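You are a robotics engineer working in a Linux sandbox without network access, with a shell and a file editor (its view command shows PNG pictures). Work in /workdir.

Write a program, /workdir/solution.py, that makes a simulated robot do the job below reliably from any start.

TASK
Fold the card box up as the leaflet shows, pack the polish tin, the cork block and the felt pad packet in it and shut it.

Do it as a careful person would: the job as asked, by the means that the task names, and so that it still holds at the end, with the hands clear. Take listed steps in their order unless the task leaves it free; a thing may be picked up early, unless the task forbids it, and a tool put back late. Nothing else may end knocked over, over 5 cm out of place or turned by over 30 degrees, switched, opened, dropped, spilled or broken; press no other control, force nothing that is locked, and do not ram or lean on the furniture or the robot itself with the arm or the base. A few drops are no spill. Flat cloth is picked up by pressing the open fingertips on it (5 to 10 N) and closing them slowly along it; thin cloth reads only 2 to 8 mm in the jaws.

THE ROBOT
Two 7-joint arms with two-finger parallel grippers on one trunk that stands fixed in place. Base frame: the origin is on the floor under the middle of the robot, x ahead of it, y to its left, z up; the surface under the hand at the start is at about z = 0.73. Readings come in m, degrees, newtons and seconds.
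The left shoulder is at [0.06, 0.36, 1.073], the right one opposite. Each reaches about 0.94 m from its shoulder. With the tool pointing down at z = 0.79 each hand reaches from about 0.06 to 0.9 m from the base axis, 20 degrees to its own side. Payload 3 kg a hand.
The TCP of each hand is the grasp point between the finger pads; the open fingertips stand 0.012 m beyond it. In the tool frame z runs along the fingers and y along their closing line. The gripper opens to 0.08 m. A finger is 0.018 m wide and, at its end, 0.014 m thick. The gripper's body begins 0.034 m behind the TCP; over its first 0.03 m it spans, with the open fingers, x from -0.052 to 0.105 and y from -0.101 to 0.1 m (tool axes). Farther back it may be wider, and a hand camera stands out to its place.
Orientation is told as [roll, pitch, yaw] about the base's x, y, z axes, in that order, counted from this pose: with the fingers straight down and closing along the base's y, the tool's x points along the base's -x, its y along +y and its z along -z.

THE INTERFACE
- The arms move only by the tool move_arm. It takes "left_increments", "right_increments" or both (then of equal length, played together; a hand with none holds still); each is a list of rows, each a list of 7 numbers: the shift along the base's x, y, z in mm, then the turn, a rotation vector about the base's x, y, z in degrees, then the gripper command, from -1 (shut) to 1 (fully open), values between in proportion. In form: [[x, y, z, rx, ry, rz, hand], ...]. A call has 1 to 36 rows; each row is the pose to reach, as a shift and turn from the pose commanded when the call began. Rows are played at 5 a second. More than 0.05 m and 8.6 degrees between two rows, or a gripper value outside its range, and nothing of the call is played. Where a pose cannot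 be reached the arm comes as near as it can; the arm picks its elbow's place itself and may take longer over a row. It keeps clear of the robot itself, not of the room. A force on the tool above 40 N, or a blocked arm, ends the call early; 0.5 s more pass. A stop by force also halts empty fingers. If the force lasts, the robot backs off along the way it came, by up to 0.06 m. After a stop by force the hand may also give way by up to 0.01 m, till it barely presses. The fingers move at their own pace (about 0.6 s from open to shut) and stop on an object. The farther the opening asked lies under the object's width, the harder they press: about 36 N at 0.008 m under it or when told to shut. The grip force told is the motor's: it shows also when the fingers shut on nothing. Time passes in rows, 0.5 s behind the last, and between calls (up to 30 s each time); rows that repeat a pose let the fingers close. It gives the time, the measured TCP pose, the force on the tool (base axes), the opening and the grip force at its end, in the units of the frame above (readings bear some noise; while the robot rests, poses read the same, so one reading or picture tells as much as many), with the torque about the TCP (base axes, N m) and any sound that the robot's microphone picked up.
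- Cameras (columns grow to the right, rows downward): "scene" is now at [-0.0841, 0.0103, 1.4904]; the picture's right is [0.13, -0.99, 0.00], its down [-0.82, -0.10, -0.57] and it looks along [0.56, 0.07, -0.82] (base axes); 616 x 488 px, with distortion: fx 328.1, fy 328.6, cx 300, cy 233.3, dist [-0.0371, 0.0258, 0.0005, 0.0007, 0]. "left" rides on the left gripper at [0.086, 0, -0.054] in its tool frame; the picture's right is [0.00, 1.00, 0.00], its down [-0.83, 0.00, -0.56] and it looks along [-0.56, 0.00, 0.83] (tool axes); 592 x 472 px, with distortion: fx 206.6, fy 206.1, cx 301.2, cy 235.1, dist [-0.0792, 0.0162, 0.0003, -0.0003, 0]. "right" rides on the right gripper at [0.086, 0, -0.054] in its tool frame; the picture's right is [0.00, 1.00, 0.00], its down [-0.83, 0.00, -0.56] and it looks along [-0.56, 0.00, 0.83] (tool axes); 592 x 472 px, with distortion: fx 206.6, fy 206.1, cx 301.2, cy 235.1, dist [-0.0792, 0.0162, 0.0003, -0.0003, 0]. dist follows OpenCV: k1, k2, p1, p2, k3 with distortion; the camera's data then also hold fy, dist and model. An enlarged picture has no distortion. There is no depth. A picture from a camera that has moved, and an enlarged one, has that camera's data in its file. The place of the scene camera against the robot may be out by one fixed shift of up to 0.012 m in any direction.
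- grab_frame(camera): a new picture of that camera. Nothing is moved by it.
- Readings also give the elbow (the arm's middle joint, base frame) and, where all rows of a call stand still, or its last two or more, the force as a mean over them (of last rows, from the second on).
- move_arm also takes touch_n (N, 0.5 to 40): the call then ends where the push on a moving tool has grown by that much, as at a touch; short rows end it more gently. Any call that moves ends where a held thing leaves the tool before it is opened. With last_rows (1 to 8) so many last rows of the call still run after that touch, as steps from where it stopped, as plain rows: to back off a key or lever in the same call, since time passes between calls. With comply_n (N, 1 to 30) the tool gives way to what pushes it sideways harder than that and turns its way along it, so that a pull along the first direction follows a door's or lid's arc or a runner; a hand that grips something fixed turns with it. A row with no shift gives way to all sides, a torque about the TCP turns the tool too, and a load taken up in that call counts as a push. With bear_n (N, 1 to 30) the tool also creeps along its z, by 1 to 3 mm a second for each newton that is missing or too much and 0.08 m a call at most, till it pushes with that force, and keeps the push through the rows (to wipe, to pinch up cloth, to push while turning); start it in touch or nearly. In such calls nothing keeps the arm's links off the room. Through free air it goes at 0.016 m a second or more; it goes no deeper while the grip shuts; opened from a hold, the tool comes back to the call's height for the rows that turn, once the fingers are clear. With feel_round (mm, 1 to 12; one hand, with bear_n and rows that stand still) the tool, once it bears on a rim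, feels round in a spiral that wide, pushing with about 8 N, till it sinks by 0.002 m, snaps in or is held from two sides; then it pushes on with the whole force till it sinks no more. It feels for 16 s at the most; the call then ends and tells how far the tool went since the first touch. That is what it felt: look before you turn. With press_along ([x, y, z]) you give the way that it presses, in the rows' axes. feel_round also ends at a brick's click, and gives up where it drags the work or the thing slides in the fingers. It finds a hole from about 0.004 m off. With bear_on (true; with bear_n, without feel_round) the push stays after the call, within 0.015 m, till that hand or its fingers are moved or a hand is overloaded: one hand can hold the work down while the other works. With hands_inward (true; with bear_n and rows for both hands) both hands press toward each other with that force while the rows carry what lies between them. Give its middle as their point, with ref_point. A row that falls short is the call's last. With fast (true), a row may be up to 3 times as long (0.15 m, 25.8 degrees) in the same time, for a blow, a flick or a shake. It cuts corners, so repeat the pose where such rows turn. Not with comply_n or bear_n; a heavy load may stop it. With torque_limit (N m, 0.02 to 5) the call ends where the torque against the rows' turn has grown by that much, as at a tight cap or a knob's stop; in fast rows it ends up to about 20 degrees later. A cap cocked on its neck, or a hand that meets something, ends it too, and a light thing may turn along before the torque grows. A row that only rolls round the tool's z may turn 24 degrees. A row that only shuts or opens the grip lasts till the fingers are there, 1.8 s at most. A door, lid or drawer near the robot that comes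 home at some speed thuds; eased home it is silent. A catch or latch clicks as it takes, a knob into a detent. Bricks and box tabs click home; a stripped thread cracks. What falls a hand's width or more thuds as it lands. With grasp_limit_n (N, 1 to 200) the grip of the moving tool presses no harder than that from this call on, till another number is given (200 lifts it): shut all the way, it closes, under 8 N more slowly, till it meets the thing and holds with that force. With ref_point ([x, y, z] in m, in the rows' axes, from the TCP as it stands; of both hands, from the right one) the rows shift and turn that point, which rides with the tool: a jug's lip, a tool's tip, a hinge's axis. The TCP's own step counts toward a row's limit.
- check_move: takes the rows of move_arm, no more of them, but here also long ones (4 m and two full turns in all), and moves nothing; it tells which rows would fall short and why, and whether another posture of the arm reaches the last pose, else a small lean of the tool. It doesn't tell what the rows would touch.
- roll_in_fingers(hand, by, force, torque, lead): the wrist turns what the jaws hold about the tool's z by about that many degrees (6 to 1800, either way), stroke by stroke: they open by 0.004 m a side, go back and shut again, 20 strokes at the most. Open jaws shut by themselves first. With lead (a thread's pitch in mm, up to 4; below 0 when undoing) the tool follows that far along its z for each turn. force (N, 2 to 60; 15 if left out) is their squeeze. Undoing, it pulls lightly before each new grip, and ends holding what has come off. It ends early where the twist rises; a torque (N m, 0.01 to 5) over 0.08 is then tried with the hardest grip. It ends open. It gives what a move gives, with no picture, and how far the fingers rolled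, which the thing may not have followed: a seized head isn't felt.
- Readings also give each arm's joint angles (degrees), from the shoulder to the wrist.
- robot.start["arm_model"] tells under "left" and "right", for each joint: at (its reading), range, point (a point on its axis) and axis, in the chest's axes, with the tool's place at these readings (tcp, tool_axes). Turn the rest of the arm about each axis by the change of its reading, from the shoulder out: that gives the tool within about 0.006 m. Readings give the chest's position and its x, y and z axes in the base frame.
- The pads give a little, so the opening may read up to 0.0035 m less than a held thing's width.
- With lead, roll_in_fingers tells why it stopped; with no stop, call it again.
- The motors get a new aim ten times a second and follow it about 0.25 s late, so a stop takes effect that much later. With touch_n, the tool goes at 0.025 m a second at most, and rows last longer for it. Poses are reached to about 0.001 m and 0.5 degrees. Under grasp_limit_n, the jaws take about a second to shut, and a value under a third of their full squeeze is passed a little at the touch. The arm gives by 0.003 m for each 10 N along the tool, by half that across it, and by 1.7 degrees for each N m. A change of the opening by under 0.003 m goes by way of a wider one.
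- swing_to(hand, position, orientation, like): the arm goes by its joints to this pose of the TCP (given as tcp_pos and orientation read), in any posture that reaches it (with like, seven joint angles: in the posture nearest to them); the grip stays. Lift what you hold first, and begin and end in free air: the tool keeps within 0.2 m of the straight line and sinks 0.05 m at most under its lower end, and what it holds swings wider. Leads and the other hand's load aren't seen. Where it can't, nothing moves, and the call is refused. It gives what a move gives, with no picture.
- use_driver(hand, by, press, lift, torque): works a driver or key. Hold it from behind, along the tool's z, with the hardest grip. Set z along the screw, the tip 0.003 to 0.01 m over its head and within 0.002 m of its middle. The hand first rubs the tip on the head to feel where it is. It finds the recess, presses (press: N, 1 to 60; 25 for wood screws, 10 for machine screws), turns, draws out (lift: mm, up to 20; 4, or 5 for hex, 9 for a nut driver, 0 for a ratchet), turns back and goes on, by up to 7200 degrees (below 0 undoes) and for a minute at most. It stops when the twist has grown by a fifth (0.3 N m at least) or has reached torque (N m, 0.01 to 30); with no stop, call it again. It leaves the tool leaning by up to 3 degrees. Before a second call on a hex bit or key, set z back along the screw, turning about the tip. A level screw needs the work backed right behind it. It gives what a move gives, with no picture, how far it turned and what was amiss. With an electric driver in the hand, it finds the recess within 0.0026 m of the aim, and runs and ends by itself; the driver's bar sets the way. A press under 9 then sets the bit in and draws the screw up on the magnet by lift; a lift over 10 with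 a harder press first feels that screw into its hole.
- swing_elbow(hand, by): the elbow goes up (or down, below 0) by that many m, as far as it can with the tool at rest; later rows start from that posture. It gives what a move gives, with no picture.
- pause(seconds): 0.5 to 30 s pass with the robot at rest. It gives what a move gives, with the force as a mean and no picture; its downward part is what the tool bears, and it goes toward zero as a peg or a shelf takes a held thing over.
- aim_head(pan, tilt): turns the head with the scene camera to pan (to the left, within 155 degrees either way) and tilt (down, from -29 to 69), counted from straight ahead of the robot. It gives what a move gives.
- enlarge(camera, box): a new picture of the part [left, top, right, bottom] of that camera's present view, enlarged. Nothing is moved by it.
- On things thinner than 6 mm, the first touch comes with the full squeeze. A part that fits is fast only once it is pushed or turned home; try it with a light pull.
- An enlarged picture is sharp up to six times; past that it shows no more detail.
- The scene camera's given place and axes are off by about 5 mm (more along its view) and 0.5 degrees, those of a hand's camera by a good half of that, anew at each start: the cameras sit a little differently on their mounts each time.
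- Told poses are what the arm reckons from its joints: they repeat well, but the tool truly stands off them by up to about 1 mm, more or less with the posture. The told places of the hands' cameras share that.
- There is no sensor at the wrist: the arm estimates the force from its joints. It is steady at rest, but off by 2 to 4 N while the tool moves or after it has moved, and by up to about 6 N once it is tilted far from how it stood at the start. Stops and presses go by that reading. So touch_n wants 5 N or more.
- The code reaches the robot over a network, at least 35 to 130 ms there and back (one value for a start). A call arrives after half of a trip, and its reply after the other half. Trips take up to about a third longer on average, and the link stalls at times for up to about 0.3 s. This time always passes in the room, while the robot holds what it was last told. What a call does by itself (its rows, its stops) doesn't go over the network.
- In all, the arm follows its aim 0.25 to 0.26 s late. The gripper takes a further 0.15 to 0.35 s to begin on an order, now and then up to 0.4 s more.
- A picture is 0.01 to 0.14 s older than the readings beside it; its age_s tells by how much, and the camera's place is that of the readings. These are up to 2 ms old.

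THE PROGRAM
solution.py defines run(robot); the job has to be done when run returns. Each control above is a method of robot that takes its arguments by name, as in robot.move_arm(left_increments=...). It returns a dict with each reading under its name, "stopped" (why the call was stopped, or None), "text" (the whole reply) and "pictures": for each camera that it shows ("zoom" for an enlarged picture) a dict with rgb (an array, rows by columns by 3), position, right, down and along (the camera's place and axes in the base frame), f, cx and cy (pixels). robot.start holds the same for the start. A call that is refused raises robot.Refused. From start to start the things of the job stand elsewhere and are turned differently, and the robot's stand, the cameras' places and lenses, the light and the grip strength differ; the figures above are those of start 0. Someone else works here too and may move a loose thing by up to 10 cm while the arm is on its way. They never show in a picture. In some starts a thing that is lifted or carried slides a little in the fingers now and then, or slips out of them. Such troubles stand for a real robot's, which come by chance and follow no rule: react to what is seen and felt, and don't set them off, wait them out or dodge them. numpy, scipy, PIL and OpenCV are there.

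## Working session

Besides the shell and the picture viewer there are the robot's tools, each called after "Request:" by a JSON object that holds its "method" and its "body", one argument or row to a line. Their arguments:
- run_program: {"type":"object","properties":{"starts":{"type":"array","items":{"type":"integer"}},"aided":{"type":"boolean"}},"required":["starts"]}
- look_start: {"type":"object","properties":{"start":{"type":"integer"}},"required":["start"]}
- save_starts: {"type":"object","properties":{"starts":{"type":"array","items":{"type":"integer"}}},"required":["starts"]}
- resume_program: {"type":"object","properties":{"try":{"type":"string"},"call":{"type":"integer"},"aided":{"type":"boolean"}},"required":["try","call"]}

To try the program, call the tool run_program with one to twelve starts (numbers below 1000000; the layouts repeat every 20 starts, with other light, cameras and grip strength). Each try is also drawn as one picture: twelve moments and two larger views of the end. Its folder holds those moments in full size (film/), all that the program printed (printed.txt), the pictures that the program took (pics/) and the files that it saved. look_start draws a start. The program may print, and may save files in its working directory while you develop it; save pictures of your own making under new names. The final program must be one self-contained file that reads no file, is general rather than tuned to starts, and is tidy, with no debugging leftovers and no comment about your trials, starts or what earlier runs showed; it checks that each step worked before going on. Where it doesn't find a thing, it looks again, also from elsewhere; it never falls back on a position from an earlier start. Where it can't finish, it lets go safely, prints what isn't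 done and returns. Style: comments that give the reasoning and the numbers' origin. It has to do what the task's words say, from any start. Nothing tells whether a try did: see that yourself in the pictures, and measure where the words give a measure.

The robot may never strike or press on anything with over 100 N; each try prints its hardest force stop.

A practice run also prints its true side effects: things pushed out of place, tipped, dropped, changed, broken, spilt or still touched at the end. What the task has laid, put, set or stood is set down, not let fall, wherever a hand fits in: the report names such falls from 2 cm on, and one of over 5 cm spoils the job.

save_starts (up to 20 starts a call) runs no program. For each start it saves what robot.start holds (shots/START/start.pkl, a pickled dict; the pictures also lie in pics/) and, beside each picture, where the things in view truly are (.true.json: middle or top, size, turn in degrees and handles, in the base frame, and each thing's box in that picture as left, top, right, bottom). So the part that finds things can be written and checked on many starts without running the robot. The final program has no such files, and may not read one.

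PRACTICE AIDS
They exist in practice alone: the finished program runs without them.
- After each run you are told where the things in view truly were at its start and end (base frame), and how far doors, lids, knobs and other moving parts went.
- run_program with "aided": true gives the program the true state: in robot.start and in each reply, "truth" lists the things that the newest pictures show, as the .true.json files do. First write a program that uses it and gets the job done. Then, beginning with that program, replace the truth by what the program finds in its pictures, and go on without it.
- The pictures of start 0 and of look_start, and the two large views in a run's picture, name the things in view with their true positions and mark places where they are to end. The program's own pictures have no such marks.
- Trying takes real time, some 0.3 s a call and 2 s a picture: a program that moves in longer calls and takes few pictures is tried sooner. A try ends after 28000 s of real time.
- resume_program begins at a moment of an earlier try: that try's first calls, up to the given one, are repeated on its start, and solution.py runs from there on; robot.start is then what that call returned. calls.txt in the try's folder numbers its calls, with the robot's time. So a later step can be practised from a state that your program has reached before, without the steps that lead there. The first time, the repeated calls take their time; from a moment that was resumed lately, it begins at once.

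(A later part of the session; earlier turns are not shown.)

```bash
cd /workdir && cat dev/p1.py dev/p2.py
```

```text
"""Fold a flat card blank into a box, pack three things in it and shut it.

Lengths are in mm, angles in degrees and forces in N. Folding is written in the box's own
frame: the origin is on the table under the middle of the base, v points to the lid, u
across it away from the robot, z up. If the lid lies to the right, that frame is a mirror
image and the hands swap their parts.

Every step looks with the hand cameras, acts, looks again and is repeated if it did not take.
"""
import contextlib
import itertools
import re

import cv2
import numpy as np
from scipy.spatial import cKDTree
from scipy.spatial.transform import Rotation


class Trouble(Exception):
    """A move or a step went wrong; the step may be tried again."""


class GiveUp(Exception):
    """The job cannot be finished."""


# ---------------------------------------------------------------------------- geometry

TABLE_Z = 730.0                  # as given; each hand feels its own exact figure later
U, V, Z = np.eye(3)
DOWN = np.diag([-1.0, 1, -1])    # the tool's axes at roll = pitch = yaw = 0


def sin(angle):
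    return np.sin(np.radians(angle))


def cos(angle):
    return np.cos(np.radians(angle))


def vec(*numbers):
    return np.array(numbers, float)


def turn(rotation_vector):
    return cv2.Rodrigues(np.radians(np.asarray(rotation_vector, float)))[0]


def rotation_between(first, second):
    return Rotation.from_matrix(second @ first.T).as_rotvec(degrees=True)


def yaw_of(tool):
    return np.degrees(np.arctan2(-tool[0, 1], tool[1, 1]))


def attitude(yaw=0, lean=0):
    """Tool axes: turned about the vertical by yaw, then its top leaning toward +v."""
    return turn(-lean * U) @ turn(yaw * Z) @ DOWN


class Frame:
    """A frame on the table, with u turned by yaw from the base's x; mirror = -1 flips v."""

    def __init__(self, x=0, y=0, yaw=0, mirror=1):
        self.x, self.y, self.yaw, self.mirror = x, y, yaw, mirror
        self.origin = vec(x, y, TABLE_Z)
        self.flip = np.diag([1.0, mirror, 1])
        self.axes = turn(yaw * Z) @ self.flip

    def to_base(self, points):
        return np.asarray(points) @ self.axes.T + self.origin

    def from_base(self, points):
        return (np.asarray(points) - self.origin) @ self.axes

    def moved(self, dx, dy, dyaw):
        return Frame(self.x + dx, self.y + dy, self.yaw + dyaw, self.mirror)


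ROOM = Frame()


# ---------------------------------------------------------------------------- the robot

TIP = 12.3         # how far the fingertips stand beyond the TCP
TIP_CORNERS = np.array([[x, y, TIP] for x in (-9, 9) for y in (-14, 14)])    # fingers shut
STIFFNESS = 3.3    # N/mm: the arm gives 3 mm to 10 N
OPEN = 80


def skin(xs, ys, zs, spacing=7):
    """Points on the faces of a block."""
    grid = np.stack(np.meshgrid(*[np.linspace(a, b, int((b - a) / spacing) + 2)
                                  for a, b in (xs, ys, zs)], indexing='ij'), -1)
    outside = np.ones(grid.shape[:3], bool)
    outside[1:-1, 1:-1, 1:-1] = False
    return grid[outside]


def hand_shape():
    """One finger and the rest of the hand as points in tool axes (given sizes and pictures)."""
    root = skin((-10.5, 10.5), (0, 26), (-36, -6))
    root[:, 1] *= np.interp(root[:, 2], [-24, -6], [1, 14 / 26])
    palm = skin((-31, 31), (-102, 102), (-112, -36), 9)
    palm[:, 0] *= np.interp(palm[:, 2], [-112, -60, -36], [1, 0.9, 0.7])
    camera = skin((-16, 16), (-16, 16), (-16, 16)) @ turn(34 * V) + [88, 0, -68]
    wrist = [[47 * cos(a), 47 * sin(a), z] for a in range(0, 360, 15) for z in range(-300, -110, 15)]
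    return (np.vstack([skin((-9, 9), (0, 14), (-6, TIP)), root]),
            np.vstack([palm, camera, wrist, skin((30, 80), (-6, 6), (-105, -75)),
                       skin((-52, -30), (-16, 16), (-86, -44))]))


FINGER, HAND_BODY = hand_shape()


def on_tips(tool, point, toward=None):
    """The TCP position that puts the shut fingers' lowest edge at point.

    Of that edge, the middle counts, or the foremost part in the direction toward.
    """
    corners = TIP_CORNERS @ tool.T
    lowest = corners[corners[:, 2] < corners[:, 2].min() + 1.5]
    spot = vec(*lowest.mean(0)[:2], corners[:, 2].min())
    if toward is not None:
        spot += toward * ((lowest @ toward).max() - spot @ toward)
    return point - spot


def hand_points(position, axes, opening):
    finger = FINGER + opening / 2 * V
    return np.vstack([finger, finger * [1, -1, 1], HAND_BODY]) @ axes.T + position


class Arm:
    """Kinematics and rough shape of one arm, in the base frame."""

    def __init__(self, name, start):
        model = start['arm_model'][name]
        chest, axes = 1000 * np.array(start['chest position']), np.array(start['chest axes'])
        self.side = 1 if name == 'left' else -1
        self.rest, self.range = np.array(model['at']), np.array(model['range'])
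        self.points = 1000 * np.array(model['point']) @ axes + chest
        self.axes = np.array(model['axis']) @ axes
        self.tcp = 1000 * np.array(model['tcp']) @ axes + chest
        self.tool = (np.array(model['tool_axes']) @ axes).T

    def forward(self, joints):
        """The tool's position and axes, and a point and the direction of each joint's axis."""
        rotation, shift, points, axes = np.eye(3), np.zeros(3), [], []
        for point, axis, change in zip(self.points, self.axes, joints - self.rest):
            points.append(rotation @ point + shift)
            axes.append(rotation @ axis)
            step = turn(axes[-1] * change)
            rotation, shift = step @ rotation, step @ (shift - points[-1]) + points[-1]
        return rotation @ self.tcp + shift, rotation @ self.tool, np.array(points), np.array(axes)

    def solve(self, position, tool, swivel):
        """Elbow-up joint angles with the third joint at swivel, or None if there are none."""
        way = position - self.points[0]
        heading = -self.side * np.degrees(np.arctan2(way[1], way[0]))
        yaw = self.side * yaw_of(tool)
        joints = vec(heading - swivel, 30, swivel, 110, 0, 40, yaw + heading)
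        free = [0, 1, 3, 4, 5, 6]
        for _ in range(40):
            tcp, now, points, axes = self.forward(joints)
            error = np.r_[(position - tcp) / 1000, np.radians(rotation_between(now, tool))]
            if abs(error).max() < 5e-4:
                middle = self.range[6].mean()
                joints[6] = (joints[6] - middle + 180) % 360 + middle - 180
                return joints if self.slack(joints) > 0 else None
            jacobian = np.vstack([np.cross(axes, tcp - points).T / 1000, axes.T])[:, free]
            step = np.linalg.solve(jacobian.T @ jacobian + 1e-4 * np.eye(6), jacobian.T @ error)
            joints[free] += np.degrees(step) * min(1, 0.3 / abs(step).max())
        return None

    def slack(self, joints):
        return min((joints - self.range[:, 0]).min(), (self.range[:, 1] - joints).min())

    def balls(self, joints):
        """Rows of x, y, z, radius that cover the arm from the shoulder to the wrist."""
        _, tool, p, a = self.forward(joints)
        upper = a[2] * np.sign(a[2] @ (p[2] - p[1]))
        fore = a[4] * np.sign(a[4] @ (p[4] - p[3]))
        inner = -self.side * a[5]    # the forearm passes the wrist on its inner side
        links = [(p[1] - 60 * a[1], p[1] + 60 * a[1], 60),
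                 (p[2] - 220 * upper, p[2] - 70 * upper, 60),
                 (p[3] - 60 * a[3], p[3] + 60 * a[3], 62),
                 (p[4] - 310 * fore, p[4] - 210 * fore, 60),
                 (p[4] - 200 * fore + 70 * inner, p[4] - 50 * fore + 85 * inner, 38),
                 (p[4] - 10 * inner, p[4] + 80 * inner, 52),
                 (p[6] - 160 * tool[:, 2], p[6] - 25 * tool[:, 2], 46)]
        return np.vstack([np.c_[np.linspace(one, other, 5), np.full(5, radius)]
                          for one, other, radius in links])


class Hand:
    """One hand. Poses are (position, tool axes[, opening]) in the frame it works in."""

    def __init__(self, bot, name):
        self.bot, self.name = bot, name
        self.arm = Arm(name, bot.robot.start)
        self.frame = ROOM
        self.table_error = 0.0         # the height at which this hand feels the table
        self.mount = np.zeros(6)       # shift and turn of its camera from the told place
        self.grey = None               # the table's tint as its camera shows it
        self.card_colour = None        # and the card's colour
        self.zero = np.zeros(3)        # the force reading in free air
        self.opening = min(OPEN, self.width)
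        self.sync()

    def reading(self, name):
        return np.array(self.bot.reply[f'{self.name}_{name}'], float)

    @property
    def width(self):
        return 1000 * float(self.reading('grip_width'))

    @property
    def joints(self):
        return self.reading('joint angles')

    @property
    def force(self):
        return (self.reading('ft_force') - self.zero) @ self.frame.axes

    @property
    def position(self):
        return self.frame.from_base(self.measured()[0]) - self.table_error * Z

    @property
    def aim(self):
        """The commanded pose."""
        position, tool = self.target
        return (self.frame.from_base(position) - self.table_error * Z,
                self.frame.axes.T @ tool @ self.frame.flip)

    def measured(self):
        tool = Rotation.from_euler('xyz', self.reading('orientation'), degrees=True).as_matrix()
        return 1000 * self.reading('tcp_pos'), tool @ DOWN

    def in_base(self, pose):
        return (self.frame.to_base(pose[0]) + self.table_error * Z,
                self.frame.axes @ pose[1] @ self.frame.flip)

    def points(self):
        return hand_points(*self.measured(), self.width)

    def sync(self):
        self.target = self.measured()

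    def tare(self):
        """In free air: count forces, and further moves, from what is read now."""
        self.zero = self.reading('ft_force')
        self.sync()

    def go(self, *poses, **options):
        return self.bot.move({self: poses}, **options)

    def shift(self, *shifts, **options):
        position, tool = self.aim
        return self.go(*[(position + shift, tool) for shift in shifts], **options)

    def grip(self, opening, **options):
        """Five rows: the fingers take up to 0.75 s to begin and 0.6 s to travel."""
        return self.go(*[(*self.aim, opening)] * 5, **options)

    def rise(self, height, **options):
        position, tool = self.aim
        if position[2] < height - 1:
            self.go((vec(*position[:2], height), tool), **options)

    def swing(self, pose, swivel=0):
        """Go through free air by the joints, so that the posture is known at the end.

        Rows let the elbow drift until the forearms meet or a joint runs out.
        """
        position, tool = self.in_base(pose)
        orientation = Rotation.from_matrix(tool @ DOWN).as_euler('xyz', degrees=True)
        for change in (0, -15, 15, -30, 30):
            joints = self.arm.solve(position, tool, swivel + change)
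            if joints is not None:
                with contextlib.suppress(Trouble):
                    self.bot.call('swing_to', hand=self.name, position=(position / 1000).tolist(),
                                  orientation=orientation.tolist(), like=joints.tolist())
                    break
        else:
            raise Trouble(f'the {self.name} hand finds no way to {position.round()}')
        self.sync()
        if np.linalg.norm(self.target[0] - position) > 8:
            raise Trouble(f'the {self.name} arm stopped on its way: {self.bot.reply["stopped"]}')

    def feel_level(self, level, depth):
        """Touch down on card that should be at level, and note this hand's error of height.

        A fingertip's corner dents it by 0.3, and by 0.06 more for each newton.
        """
        self.tare()
        if not self.shift(-depth * Z, step=2, touch_n=6):
            sole = (TIP_CORNERS @ self.aim[1].T)[:, 2].min()
            error = self.table_error + self.position[2] + sole - level + 0.3 + 0.06 * self.force[2]
            if abs(error) < 2:    # told poses are true to about 1; else it met something else
                self.table_error = error

    def bear(self, load):
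        """Correct the aim until the force on the tool is load."""
        for _ in range(3):
            missing = load - self.force
            if abs(missing).max() < 3.5:
                break
            self.shift(np.clip(-missing / STIFFNESS, -6, 6), step=3)


class Bot:
    """The robot: turns paths into rows and keeps the newest readings."""

    def __init__(self, robot):
        self.robot, self.reply = robot, robot.start
        self.clicks = 0    # heard so far
        self.left, self.right = Hand(self, 'left'), Hand(self, 'right')
        self.hands = (self.left, self.right)

    def other(self, hand):
        return self.right if hand is self.left else self.left

    def call(self, control, **arguments):
        try:
            self.reply = getattr(self.robot, control)(**arguments)
        except self.robot.Refused as refusal:
            raise Trouble(f'{control} was refused: {refusal}') from None
        self.clicks += sum(line.count('click') for line in self.reply['text'].splitlines() if 'heard' in line)
        if self.reply['stopped']:    # this ends the other hand's push too
            for hand in self.hands:
                hand.sync()
        return self.reply

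    def wait(self, seconds):
        self.call('pause', seconds=seconds)

    def move(self, paths, step=30, carry=False, **options):
        """Take the hands through their poses together, by at most step mm and 7 degrees a row.

        Returns False if a touch that was asked for ended the move.
        """
        rows = {hand: [(*hand.target, hand.opening)] for hand in paths}
        for poses in zip(*paths.values()):
            legs = []
            for hand, pose in zip(paths, poses):
                start, tool, opening = rows[hand][-1]
                end, end_tool = hand.in_base(pose)
                legs.append((start, end - start, tool, rotation_between(tool, end_tool),
                             pose[2] if len(pose) > 2 else opening))
            count = max(max(np.linalg.norm(leg[1]) / step, np.linalg.norm(leg[3]) / 7) for leg in legs)
            count = max(1, int(np.ceil(count - 1e-6)))
            for hand, (start, shift, tool, rotation, opening) in zip(paths, legs):
                rows[hand] += [(start + part * shift, turn(part * rotation) @ tool, opening)
                               for part in np.arange(1, count + 1) / count]
        self.keep_hands_apart(rows)
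        for first in range(1, len(rows[next(iter(rows))]), 36):
            if not self.play({hand: rows[hand][first:first + 36] for hand in rows}, carry, options):
                return False
        return True

    def play(self, rows, carry, options, spare=4):
        aims = {hand: hand.target for hand in self.hands}
        increments = {f'{hand.name}_increments': [
< truncated lines 369-465 >
..., np.zeros(self.warmth.shape, np.uint8)
        place, axes = self.camera()
        position, tool = self.hand.measured()
        for side in (1, -1):
            self.paint(mask, ((FINGER + self.hand.width / 2 * V) * [1, side, 1]) @ tool.T + position)
        mask[int(self.centre[1] + 0.66 * self.focal[1]):] = 1    # the palm begins 34 degrees down
        other = bot.other(self.hand)
        balls = np.vstack([self.hand.arm.balls(self.hand.joints)[:-5], other.arm.balls(other.joints)])
        others = other.points()[::3]
        ring = np.array([[cos(a), sin(a)] for a in range(0, 360, 30)])
        for *middle, radius in np.vstack([balls + [0, 0, 0, 12], np.c_[others, np.full(len(others), 13)]]):
            way = middle - place
            far = np.linalg.norm(way)
            if way @ axes[:, 2] > max(0.35 * far, radius):
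                across = np.linalg.svd(way[None])[2][1:]
                self.paint(mask, middle + ring @ across * radius * far / np.sqrt(far ** 2 - radius ** 2))
        mask[[0, -1]] = mask[:, [0, -1]] = 1
        return cv2.dilate(mask, np.ones((7, 7), np.uint8))

    def tints(self):
        """Log ratios red/blue and red/green, and the brightness, each against the card's."""
        ratio = (self.rgb + 3) / (self.hand.card_colour + 3)
        return np.log(ratio[..., 0] / ratio[..., 2]), np.log(ratio[..., 0] / ratio[..., 1]), ratio.mean(-1)

    def table(self):
        """Pixels of the bare table: grey and about half as bright as the card."""
        red_blue, red_green, brightness = self.tints()
        return (brightness < 0.72) & (abs(red_blue + 0.3) < 0.3) & (abs(red_green + 0.08) < 0.14)

    def paper(self):
        red_blue, red_green, brightness = self.tints()
        return (brightness > 0.8) & (abs(red_blue + 0.4) < 0.2) & (abs(red_green + 0.14) < 0.12)

    def glare(self):
        red_blue, _, brightness = self.tints()
        return (brightness > 0.85) & (red_blue < -0.25)

    def card(self):
        """Pixels of the card's colour, lit or shaded."""
        return self.tan


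CELL = 5    # of the map of the table
MAP = np.stack(np.meshgrid(np.arange(150.0, 1050, CELL), np.arange(-850.0, 900, CELL), [TABLE_Z],
                           indexing='ij'), -1)[:, :, 0]


def table_map(views, test, height=0):
    """For each cell the share of the views that see it in which test holds, and if any does."""
    votes, seen = np.zeros((2, *MAP.shape[:2]), np.float32)
    for view in views:
        pixels = view.project(MAP + height * Z)
        clear = view.sample(view.clear, pixels) > 0.99
        votes += clear * view.sample(test(view), pixels)
        seen += clear
    return votes / np.maximum(seen, 1), seen > 0


# ---------------------------------------------------------------------------- the box

# Sizes of the blank, measured in pictures of it. The card is 3 thick and bends about its middle.
CARD = 3.0
SIDE_U, WALL_V, LID_V, FLAP_V, WING_U = 86.5, 91.6, 139.6, 312.5, 82.0
EAR_V, WALL_HEIGHT = 88.3, 48.0
RIM_V, RIM_Z = -88.0, 53.0    # the top of the rolled front wall
# A crease that is held for 4 s keeps about 58 % of its angle, so it is folded well past its aim.
SET_TIME, KEPT = 4, 0.58


def panels():
    """Name: (parent, point of the crease, its axis, outline when flat); parents come first."""
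    def both(*half):
        return list(half) + [(-u, v) for u, v in reversed(half)]

    table = {'base': (None, (0, WALL_V), -U, both((SIDE_U, -WALL_V), (SIDE_U, WALL_V))),
             'front wall': ('base', (0, -WALL_V), -U, both((88, -WALL_V), (88, -139.7))),
             'wall top': ('front wall', (0, -139.7), -U, both((86, -139.7), (86, -146.5))),
             'inner wall': ('wall top', (0, -146.5), -U, both((84, -146.5), (81, -192.5))),
             'back wall': (None, (0, WALL_V), U, both((87, WALL_V), (87, LID_V))),
             'lid': ('back wall', (0, LID_V), U, both((WING_U, LID_V), (WING_U, FLAP_V))),
             'flap': ('lid', (0, FLAP_V), U, both((77, FLAP_V), (65.5, 352)))}
    for s, name in ((1, 'far'), (-1, 'near')):
        for part, parent, crease, axis, outline in (
                ('side', 'base', (SIDE_U, 0), -s * V,
                 [(SIDE_U, -EAR_V), (135, -EAR_V), (135, EAR_V), (SIDE_U, EAR_V)]),
                ('front ear', name + ' side', (0, -EAR_V), -U,
                 [(89.5, -EAR_V), (89.5, -148.5), (122, -148.5), (132.5, -128), (132.5, -EAR_V)]),
                ('back ear', name + ' side', (0, EAR_V), U,
                 [(89.5, EAR_V), (89.5, 142.5), (122, 142.5), (132.5, 123), (132.5, EAR_V)]),
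                ('wing', 'lid', (WING_U, 0), -s * V,
                 [(WING_U, 145), (90, 146.5), (98.5, 152), (106.5, 161), (114.5, 173.5), (122, 189),
                  (122, 290), (WING_U, 304)]),
                ('tab', 'inner wall', (0, -192.5), -U,
                 [(31, -192.5), (31, -195.5), (64, -195.5), (64, -192.5)])):
            table[f'{name} {part}'] = (parent, (s * crease[0], crease[1]), axis,
                                       [(s * u, v) for u, v in outline])
    return {name: (parent, vec(*crease, CARD / 2), axis, np.c_[outline, np.zeros(len(outline))])
            for name, (parent, crease, axis, outline) in table.items()}


PANELS = panels()


def rim_samples(spacing=5):
    """Points round every panel, away from its corners: panel number, place, direction."""
    rows = []
    for number, (_, _, _, outline) in enumerate(PANELS.values()):
        for one, other in zip(outline, np.roll(outline, -1, 0)):
            length = np.linalg.norm(other - one)
            count = int((length - 4) / spacing)
            for along in length / 2 + spacing * (np.arange(count) - (count - 1) / 2):
                rows.append((number, one + (other - one) * along / length, (other - one) / length))
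    return [np.array(column) for column in zip(*rows)]


RIM_PANEL, RIM_POINT, RIM_WAY = rim_samples()


class Box:
    """Where the box is and how far each panel is folded.

    The base and the back wall both count from the table: either may rise about their crease.
    """

    def __init__(self, frame, angles=None):
        self.frame, self.angles = frame, dict.fromkeys(PANELS, 0.0) | (angles or {})

    def changed(self, angles):
        return Box(self.frame, self.angles | angles)

    def placings(self):
        """For each panel the rotation and shift from the flat blank to the base frame."""
        placed = {None: (self.frame.axes, self.frame.origin)}
        for name, (parent, crease, axis, _) in PANELS.items():
            rotation, shift = placed[parent]
            fold = turn(axis * self.angles[name])
            placed[name] = (rotation @ fold, rotation @ (crease - fold @ crease) + shift)
        return [np.array(column) for column in zip(*[placed[name] for name in PANELS])]

    def place(self, panel, points):
        rotations, shifts = self.placings()
        return np.einsum('nij,nj->ni', rotations[panel], points) + shifts[panel]

    def points(self):
        """Points all over the panels."""
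        clouds = []
        for (_, _, _, outline), rotation, shift in zip(PANELS.values(), *self.placings()):
            low, high = outline.min(0), outline.max(0)
            clouds.append(skin((low[0], high[0]), (low[1], high[1]), (0, CARD)) @ rotation.T + shift)
        return np.vstack(clouds)

    def drawing(self, view):
        """For each pixel the number, from 1, of the highest panel that it shows."""
        faces = []
        for (_, _, _, outline), rotation, shift in zip(PANELS.values(), *self.placings()):
            # Edges bend in the wide lens, so they are drawn in pieces.
            rim = np.linspace(outline, np.roll(outline, -1, 0), 6, axis=1).reshape(-1, 3)
            faces.append((rim + vec(0, CARD / 2, CARD)[:, None, None] * Z) @ rotation.T + shift)
        numbers = np.zeros(view.clear.shape, np.uint8)
        for number in sorted(range(len(faces)), key=lambda one: faces[one][..., 2].mean()):
            for pixels in view.project(faces[number]):
                cv2.fillPoly(numbers, [np.int32(np.round(8 * pixels))], number + 1, shift=3)
        return numbers

    def silhouette(self, view):
        return np.uint8(self.drawing(view) > 0)

    def edges(self, view, reach):
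        """Find the card's outline within reach mm of where this model has it.

        Returns panel number and place of each sample, its normal in the picture and the pixel found.
        """
        mask = self.silhouette(view)
        under, over, ahead = [view.project(self.place(RIM_PANEL, RIM_POINT + shift))
                              for shift in (0, CARD * Z, RIM_WAY)]
        way = ahead - under
        scale = np.linalg.norm(way, axis=1, keepdims=True) + 1e-6
        normal = way[:, ::-1] * [1, -1] / scale
        probe = view.sample(mask, (under + over)[:, None] / 2 + normal[:, None] * vec(-4, 4)[:, None])
        normal *= np.where(probe[:, 1:] > probe[:, :1], -1, 1)
        top = ((over - under) * normal).sum(1) > 0    # which face's rim is the outer one
        pixel = np.where(top[:, None], over, under)
        across = pixel[:, None] + normal[:, None] * vec(-4, -2, 2, 4)[:, None]
        keep = (np.all(view.sample(mask, across).round() == [1, 1, 0, 0], 1)
                & np.all(view.sample(view.clear, across) > 0.99, 1) & (scale[:, 0] > 0.2))
        panel, point = RIM_PANEL[keep], (RIM_POINT + top[:, None] * CARD * Z)[keep]
        pixel, normal = pixel[keep], normal[keep]
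        if not len(panel):
            return panel, point, normal, pixel
        depth = np.linalg.norm(self.place(panel, point) - view.told_place, axis=1)
        span = np.clip(reach * view.focal[0] / depth, 2, 30)
        steps = np.arange(-33, 33.1, 0.5)
        line = pixel[:, None] + normal[:, None] * steps[:, None]
        along = normal[:, None, ::-1] * [1, -1]
        profile = np.mean([view.sample(view.warmth, line + k * along) for k in (-1, 0, 1)], 0)
        drop = (profile[:, :-4] - profile[:, 4:]) * (view.sample(view.clear, line)[:, 2:-2] > 0.99)
        steps, rows = steps[2:-2], np.arange(len(panel))
        # A crease or a shadow is a step too, but only the outline has no card behind it.
        bare = view.sample(view.card(), line + 3 * normal[:, None])[:, 2:-2] < 0.5
        best = np.argmax(drop * bare * (abs(steps) <= span[:, None]), 1).clip(3, len(steps) - 4)
        near = best[:, None] + np.arange(-3, 4)
        weight = np.maximum(drop[rows[:, None], near] - 0.5 * drop[rows, best, None], 0) + 1e-6
        offset = (weight * steps[near]).sum(1) / weight.sum(1)
        good = (drop[rows, best] > 12) & bare[rows, best] & (abs(offset) <= span)
        return panel[good], point[good], normal[good], (pixel + normal * offset[:, None])[good]

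    def fitted(self, views, names=(), reaches=(14, 8, 4, 2.5), calibrate=False):
        """This box moved, and the named panels turned, so that its outline fits the views.

        With calibrate, the cameras' places on the hands are fitted as well.
        """
        hands = [hand for hand in views[0].hand.bot.hands if calibrate]
        # How far each unknown may be off: the cameras by about 3 mm and 0.3 degrees.
        spread = np.r_[20, 20, 5, np.full(len(names), 6), np.tile([3, 3, 3, 0.3, 0.3, 0.3], len(hands))]
        unknown = np.zeros(len(spread))

        def model(x):
            turned = {name: self.angles[name] + change for name, change in zip(names, x[3:])}
            return Box(self.frame.moved(*x[:3]), self.angles | turned)

        def mounts(x):
            return dict(zip(hands, x[3 + len(names):].reshape(-1, 6)))

        def misses(x, found):
            box = model(x)
            return np.concatenate([
                ((view.project(box.place(panel, point), mounts(x).get(view.hand)) - pixel) * normal).sum(1)
                for view, (panel, point, normal, pixel) in zip(views, found)])

        for reach in reaches:
            found = [model(unknown).edges(view, reach) for view in views]
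            for _ in range(3):
                miss = misses(unknown, found)
                slope = np.array([misses(unknown + 0.01 * step, found) - miss
                                  for step in np.eye(len(unknown))]).T / 0.01
                weight = 1 / (1 + (miss / max(0.6, reach / 4)) ** 2)
                normal = slope.T * weight @ slope + np.diag(spread ** -2.0)
                unknown -= np.linalg.solve(normal, slope.T * weight @ miss + unknown / spread ** 2)
            for hand, mount in mounts(unknown).items():
                hand.mount = mount.copy()
        box = model(unknown)
        box.support = int((abs(misses(unknown, found)) < 1).sum())    # samples that agree
        return box

    def overlap(self, views):
        """The share of this model's pixels that show card, or something in the box."""
        return np.concatenate([(view.card() | packet_colour(view) | tin_colour(view))
                               [view.clear & (self.drawing(view) > 0)] for view in views]).mean()

    def mismatch(self, views):
        """The number of pixels that speak against this model.

        Those in which card is where it has none, or the reverse, and those that are not of
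        their panel's shade: an upright panel is about a quarter darker than a level one.
        """
        count = 0
        for view in views:
            numbers, card = self.drawing(view), view.card()
            count += ((numbers > 0) != card)[view.clear].sum()
            both = (numbers > 0) & card & view.clear
            numbers, shade = numbers[both], np.log(view.rgb[both, 1] + 3)
            usual = np.bincount(numbers, shade) / np.maximum(1, np.bincount(numbers))
            count += np.minimum(1, ((shade - usual[numbers]) / 0.25) ** 2).sum()
        return count


def find_box(views, angles=None, mirrors=(1, -1)):
    """The box, flat or folded by angles, or None.

    Its shape is tried in every direction on maps of the card's colour, one for each 20 of height.
    """
    points = Box(ROOM, angles).points() - ROOM.origin
    levels, half = 20 * np.round(points[:, 2] / 20), 76    # cells: the blank reaches 360 from its middle
    maps = {}
    for level in set(levels):
        card, seen = table_map(views, View.card, level)
        maps[level] = cv2.copyMakeBorder(np.float32((2 * card - 1) * seen), *[half] * 4, cv2.BORDER_CONSTANT)
    bins, best = CELL * np.arange(-half - 0.5, half + 1), (-np.inf,)
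    for mirror in mirrors:
        for yaw in range(-90, 90, 3):
            turned, score = points @ Frame(0, 0, yaw, mirror).axes.T, 0
            for level, evidence in maps.items():
                shape = np.histogram2d(*turned[levels == level, :2].T, [bins, bins])[0]
                score += cv2.matchTemplate(evidence, np.float32(shape / len(points)), cv2.TM_CCORR)
            best = max(best, (score.max(), *MAP.reshape(-1, 3)[score.argmax(), :2], yaw, mirror))
    return Box(Frame(*best[1:]), angles).fitted(views) if best[0] > 0.6 else None
```

```bash
cd /workdir && sed -n 365,397p dev/p1.py; sed -n 1,70p dev/p2.py; cat dev/p3.py
```

```text
    def play(self, rows, carry, options, spare=4):
        aims = {hand: hand.target for hand in self.hands}
        increments = {f'{hand.name}_increments': [
            [*(position - aims[hand][0]).tolist(), *rotation_between(aims[hand][1], tool).tolist(),
             float(opening / 40 - 1)] for position, tool, opening in rows[hand]] for hand in rows}
        reply = self.call('move_arm', **increments, **options)
        stop, short = reply['stopped'] or '', 'out of reach' in reply['text']
        for hand in rows:
            hand.opening = rows[hand][-1][2]
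            hand.target = hand.measured() if stop or short else rows[hand][-1][:2]
        # Card that slides in the jaws passes for a lost thing, and a fingertip on card may give
        # a brief jolt. Go on from there, unless the hand had to back off from a lasting force.
        row = re.search(r'row (\d+)', stop)
        jolt = 'its limit' in stop and not re.search('other arm|outside', stop) and not options
        if row and spare and (jolt or 'left the tool' in stop and not carry):
            rest = {hand: rows[hand][max(0, int(row[1]) - 2):] for hand in rows}
            if all(np.linalg.norm(rest[hand][0][0] - hand.target[0]) < 25 for hand in rows):
                for hand in set(aims) - set(rows):
                    self.play({hand: [(*aims[hand], hand.opening)]}, carry, {}, 0)
                return self.play(rest, carry, options, spare - 1)
        if short or (stop and 'touch_n' not in options):
            raise Trouble(stop or 'a pose was out of reach')
        return not stop

    def keep_hands_apart(self, rows):
        """The robot keeps its arms apart by itself, but not the hands."""
        count = len(rows[next(iter(rows))])
        for row in range(count - 1, 0, -2):
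            one, other = [hand_points(*rows[hand][row]) if hand in rows else hand.points()
                          for hand in self.hands]
            if cKDTree(one).query(other, distance_upper_bound=5)[0].min() < 3:
                raise Trouble('the hands would meet')


# ---------------------------------------------------------------------------- pictures

class View:
    """One picture of a hand camera, without the parts that show the robot."""

    def __init__(self, hand, picture=None):
        if picture is None:
            picture = hand.bot.robot.grab_frame(camera=hand.name)['pictures'][hand.name]
        self.hand = hand
        self.rgb = cv2.GaussianBlur(picture['rgb'].astype(np.float32), (0, 0), 0.7)
        self.told_place = 1000 * np.array(picture['position'])
        self.told_axes = np.array([picture['right'], picture['down'], picture['along']]).T
        self.focal = vec(picture['f'], picture.get('fy', picture['f']))
        self.centre = vec(picture['cx'], picture['cy'])
        self.lens = np.array(picture.get('dist', np.zeros(5)), float)
        # Red less blue is about 85 on card and under 25 on the table, paper and robot.
        self.warmth = self.rgb[..., 0] - self.rgb[..., 2]
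        self.clear = self.robot_mask() == 0
        if hand.grey is None:
            hand.grey = self.table_tint()
        # With the table made grey, red less blue is 0.12 of the sum on card, and red 1.13 of green.
        red, green, blue = np.moveaxis((self.rgb + 3) / hand.grey, -1, 0)
        red = np.where(self.rgb[..., 0] > 245, np.maximum(red, 1.13 * green), red)    # overexposed
        self.tan = (red - blue > 0.07 * (red + green + blue)) & (red > green) & (self.rgb[..., 0] > 47)

    def table_tint(self):
        """From the darker half of what lies ahead of the robot: card and paper are brighter."""
        pixels = self.project(MAP[60:120, 90:250])
        colours = self.sample(self.rgb + 3, pixels)[self.sample(self.clear, pixels) > 0.99]
        colours = colours[colours[:, 1] <= np.median(colours[:, 1])]
        return np.median(colours / colours[:, 1:2], axis=0)

    def camera(self, mount=None):
        mount = self.hand.mount if mount is None else mount
        return self.told_place + self.told_axes @ mount[:3], self.told_axes @ turn(mount[3:])

    def project(self, points, mount=None):
        """Pixels of base-frame points; what is beside or behind the camera lands far outside."""
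        place, axes = self.camera(mount)
        seen = (points - place) @ axes
        flat = seen[..., :2] / np.maximum(seen[..., 2:], 1)
        x, y = flat[..., 0], flat[..., 1]
        square = np.minimum(x * x + y * y, 4.5)    # the picture's corners lie within this
        k1, k2, p1, p2 = self.lens[:4]
        gain = 1 + k1 * square + k2 * square ** 2
        skew = np.stack([2 * p1 * x * y + p2 * (square + 2 * x * x),
                         2 * p2 * x * y + p1 * (square + 2 * y * y)], -1)
        bent = flat * gain[..., None] + np.clip(skew, -0.01, 0.01)
        return np.clip(bent * self.focal + self.centre, -5000, 5000)

    def in_front(self, points):
        way = points - self.told_place
        return way @ self.told_axes[:, 2] > 0.35 * np.linalg.norm(way, axis=-1)

    def sample(self, image, pixels):
        """Values of an image of this view at a table of pixels; 0 outside the picture."""
        return cv2.remap(np.asarray(image, np.float32), np.float32(pixels), None, cv2.INTER_LINEAR)

    def paint(self, mask, points):
        """Fill the outline of a convex body."""
        if len(points):
            hull = cv2.convexHull(np.int32(np.round(8 * self.project(points))))
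            cv2.fillConvexPoly(mask, hull, 1, shift=3)

    def robot_mask(self):
        bot, mask = self.hand.bot, np.zeros(self.warmth.shape, np.uint8)
        place, axes = self.camera()
        position, tool = self.hand.measured()


# ---------------------------------------------------------------------------- things and room

class Thing:
    """One of the things to pack, lying flat; yaw is that of its long side."""

    def __init__(self, name, size, colour, spot):
        self.name, self.size, self.colour = name, vec(*size), colour
        self.spot = vec(*spot)    # its u, v in the box
        self.round = size[0] == size[1]
        self.radius = size[0] / 2 if self.round else np.hypot(*size[:2]) / 2
        self.frame = None
        self.set_down = True      # or else it has fallen to where it is

    def width(self, tool):
        """Between the fingers of a tool whose axes are given in the thing's frame."""
        return self.size[int(abs(tool[1, 1]) > 0.7)]

    def corners(self, frame):
        """Of what shows its colour; the side of the tin mirrors the dark table."""
        if self.round:
            points = [(cos(a) / 2, sin(a) / 2, z) for a in range(0, 360, 20) for z in (0.8, 1)]
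        else:
            points = [(x, y, z) for x in (-0.5, 0.5) for y in (-0.5, 0.5) for z in (0, 1)]
        return frame.to_base(points * self.size)

    def points(self, frame=None):
        points = skin(*zip(self.size * [-0.5, -0.5, 0], self.size * [0.5, 0.5, 1]), 5)
        if self.round:
            points[:, :2] /= np.maximum(1, np.linalg.norm(points[:, :2], axis=1) / self.radius)[:, None]
        return (frame or self.frame).to_base(points)

    def find(self, views, known, near=None):
        """Look for a patch of the right colour and size that has only table or card round it.

        known are the points of other bodies, which are left out of the pictures.
        """
        rows, columns = np.mgrid[-13:14, -13:14]
        away = CELL * np.hypot(rows, columns)
        disc, ring = [np.float32(part / part.sum()) for part in (away < 22, abs(away - 56) < 8)]
        # Near a known place, or anywhere within the arms' reach.
        middle, radius = (vec(350, 0), 730) if near is None else (near[:2], 150)
        within, found = np.linalg.norm(MAP[..., :2] - middle, axis=2) < radius, []
        for view in views:
            taken = np.zeros(view.clear.shape, np.uint8)
            for points in known:
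                view.paint(taken, points[view.in_front(points)])
            # Glare can wash all colour out of a top; near a known place, white will do as well.
            own = (self.colour(view) | closed(view.glare() & (near is not None))) & (taken == 0)
            pixels = view.project(MAP + 15 * Z)
            foreign = (~(view.table() | view.card()) | own) & (taken == 0)
            inside, outside, seen = [cv2.filter2D(view.sample(image & view.clear, pixels), -1, kernel)
                                     for image, kernel in ((own, disc), (foreign, ring), (True, ring))]
            score = (inside - 1.5 * outside / (seen + 1e-3)) * (seen > 0.5) * within
            for _ in range(3):
                if score.max() < 0.55:
                    break
                guess = MAP.reshape(-1, 3)[score.argmax()]
                cover, frame = self.fit(view, own, guess)
                if cover > 0.3:    # of two good views the nearer one is the better
                    far = np.linalg.norm(guess - view.told_place)
                    found.append((score.max() + cover - far / 1000, frame))
                score[np.linalg.norm(MAP - guess, axis=2) < 60] = 0
        if found:
            best = max(found, key=lambda one: one[0])[1]
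            self.frame = Frame(best.x, best.y, 0 if self.round else (best.yaw + 90) % 180 - 90)
        return bool(found)

    def fit(self, view, own, guess):
        """Shift and turn the thing until its outline covers the pixels of its own colour best."""
        gain = (2.0 * own - 1) * view.clear

        def cover(pose):
            mask = np.zeros(gain.shape, np.uint8)
            view.paint(mask, self.corners(Frame(*pose)))
            return gain[mask > 0].mean() if mask.any() else -1

        pose = max((vec(*guess[:2], yaw) for yaw in range(-90, 90, 15)), key=cover)
        for step in (6, 6, 3, 3, 1.5, 1.5):
            for way in np.eye(3)[:2 if self.round else 3]:
                # The best fit is a plateau where the patch is a little small: take its middle.
                tries = pose + step * np.arange(-2, 3)[:, None] * way
                covers = np.array([cover(one) for one in tries])
                pose = tries[covers > covers.max() - 0.015].mean(0)
        return cover(pose), Frame(*pose)

    def tipped(self, pose):
        """Its frame when its top faces toward heading by tilt; spin tells which edge it stands on."""
        x, y, heading, tilt, spin = pose
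        frame = Frame(x, y)
        frame.axes = turn(heading * Z) @ turn(tilt * V) @ turn(spin * Z)
        height = abs(frame.axes[2]) @ self.size / 2
        frame.origin = frame.origin + height * Z - frame.axes[:, 2] * self.size[2] / 2
        return frame

    def find_tipped(self, views, known, near):
        """The pose in which its outline fits all views best, or None if it lies flat or is not there."""
        gains, votes = [], 0
        for view in views:
            taken = np.uint8(~view.clear)
            for points in known:
                view.paint(taken, points[view.in_front(points)])
            own = self.colour(view) & (taken == 0)
            # Card counts little against a pose: a wall may hide a part of the thing.
            gains.append(np.where(own, 1, np.where(view.card(), -0.4, -1)) * (taken == 0))
            votes += cv2.blur(view.sample(own, view.project(MAP + 22 * Z)), (7, 7))
        votes *= np.linalg.norm(MAP - near, axis=2) < 200

        def cover(pose):
            frame, total = self.tipped(pose), 0
            for view, gain in zip(views, gains):
                if not self.round or frame.from_base(view.told_place)[2] > self.size[2]:
                    mask = np.zeros(gain.shape, np.uint8)
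                    view.paint(mask, self.corners(frame))
                    total += gain[mask > 0].sum()
            return total

        def refined(pose):
            for step in (8, 8, 4, 4, 2, 2):
                for way in np.diag([1, 1, 2, 2, 0])[:4]:
                    pose = max(pose + step * np.arange(-1, 2)[:, None] * way, key=cover)
            return pose

        place = MAP.reshape(-1, 3)[votes.argmax(), :2]
        best = max((refined(max((vec(*place, heading + side, tilt, spin) for heading in range(0, 90, 22)), key=cover))
                    for side in range(0, 360, 90) for tilt in (10, 70) for spin in (0, 90)[:2 - self.round]), key=cover)
        if best[3] < 0:
            best[2:4] = best[2] + 180, -best[3]
        return best if votes.max() > 0.5 and cover(best) > 300 and best[3] > 22 else None


def closed(mask, size=7):
    """Fill in print and highlights."""
    return cv2.morphologyEx(np.uint8(mask), cv2.MORPH_CLOSE, np.ones((size, size), np.uint8)) > 0


# Each threshold lies about halfway between the thing's tint and that of the table or the card.
def cork_colour(view):
    red_blue, red_green, brightness = view.tints()
    return closed((red_blue + 2 * red_green > 0.17) & (brightness > 0.12), 3)


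def glossy_colours(view):
    """The pixels of the blue packet and of the green tin. White print and glare go with the nearer."""
    red_blue, red_green, brightness = view.tints()
    green_blue, lit = red_blue - red_green, view.clear & (brightness > 0.15)
    seeds = [cv2.morphologyEx(np.uint8(seed & lit), cv2.MORPH_OPEN, np.ones((2, 2), np.uint8)) for seed in
             ((red_blue < -0.7) & (green_blue < -0.42), (red_green < -0.3) & (green_blue > -0.3))]
    blue, green = [cv2.distanceTransform(1 - seed, cv2.DIST_L2, 3) for seed in seeds]
    # The table's brightness varies with its sheen from 0.35 to 0.62.
    around = cv2.medianBlur(np.uint8(100 * brightness.clip(0.5, 0.62)), 121) / 100
    white = (red_blue < -0.25) & (brightness > 1.2 * around) & (np.minimum(blue, green) < 45)
    return closed((blue == 0) | white & (blue < green)), closed((green == 0) | white & (green < blue))


def packet_colour(view):
    return glossy_colours(view)[0]


def tin_colour(view):
    return glossy_colours(view)[1]


def learn_colours(views, box):
    """Note the card's colour in each camera, from pixels that are not overexposed."""
    for hand in {view.hand for view in views}:
        pixels = np.vstack([view.rgb[(cv2.erode(box.silhouette(view), np.ones((7, 7))) > 0) & view.clear]
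                            for view in views if view.hand is hand])
        sound = pixels[pixels[:, 0] <= max(245, np.percentile(pixels[:, 0], 15))]
        tint = np.median(sound / sound[:, 2:], axis=0)
        hand.card_colour = np.float32(tint * np.median(pixels[:, 2]))


def find_leaflet(views):
    """Points on the leaflet, a tent 420 wide, 265 high and 193 deep that stands behind the work."""
    paper, _ = table_map(views, lambda view: closed(view.paper(), 25))
    paper[abs(MAP[..., 1]) > 550] = 0    # farther out it would be out of the arms' way
    count, labels, stats, _ = cv2.connectedComponentsWithStats(np.uint8(paper > 0.6))
    if count < 2 or stats[1:, cv2.CC_STAT_AREA].max() * CELL ** 2 < 10000:
        return None
    cells = MAP[labels == 1 + stats[1:, cv2.CC_STAT_AREA].argmax()]

    # Only its foot is mapped truly: the near border along which most cells lie.
    def foot(yaw):
        local = Frame(yaw=yaw).from_base(cells)
        return local[local[:, 0] < np.percentile(local[:, 0], 0.5) + 2 * CELL]

    yaw = max(range(-50, 51), key=lambda angle: len(foot(angle)))
    edge = foot(yaw)
    missing = max(420 - np.ptp(edge[:, 1]), 10)    # an end that is hidden may be either
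    along = np.arange(edge[:, 1].min() - missing, edge[:, 1].max() + missing, 8)
    depth = np.r_[np.arange(0, 135, 3.0), np.arange(135, 193, 2.0)]
    height = np.interp(depth, [0, 135, 193], [0, 265, 0])
    points = [(edge[:, 0].min() - CELL / 2 + u, v, z) for u, z in zip(depth, height) for v in along]
    return Frame(yaw=yaw).to_base(points)


def find_wall(views):
    """The y of the wall to the left: where the table's brightness steps up all along."""
    brightness, seen = table_map(views, lambda view: np.log(view.tints()[2]))
    band, ys = abs(MAP[:, 0, 0] - 600) < 130, MAP[0, :, 1]
    steps = (brightness[band, 4:] - brightness[band, :-4]) * seen[band, 4:] * seen[band, :-4]
    steps = np.percentile(steps, 30, axis=0) * (ys[2:-2] > 480)
    return ys[2:-2][steps.argmax()] if steps.max() > 0.1 else ys[-1]
```

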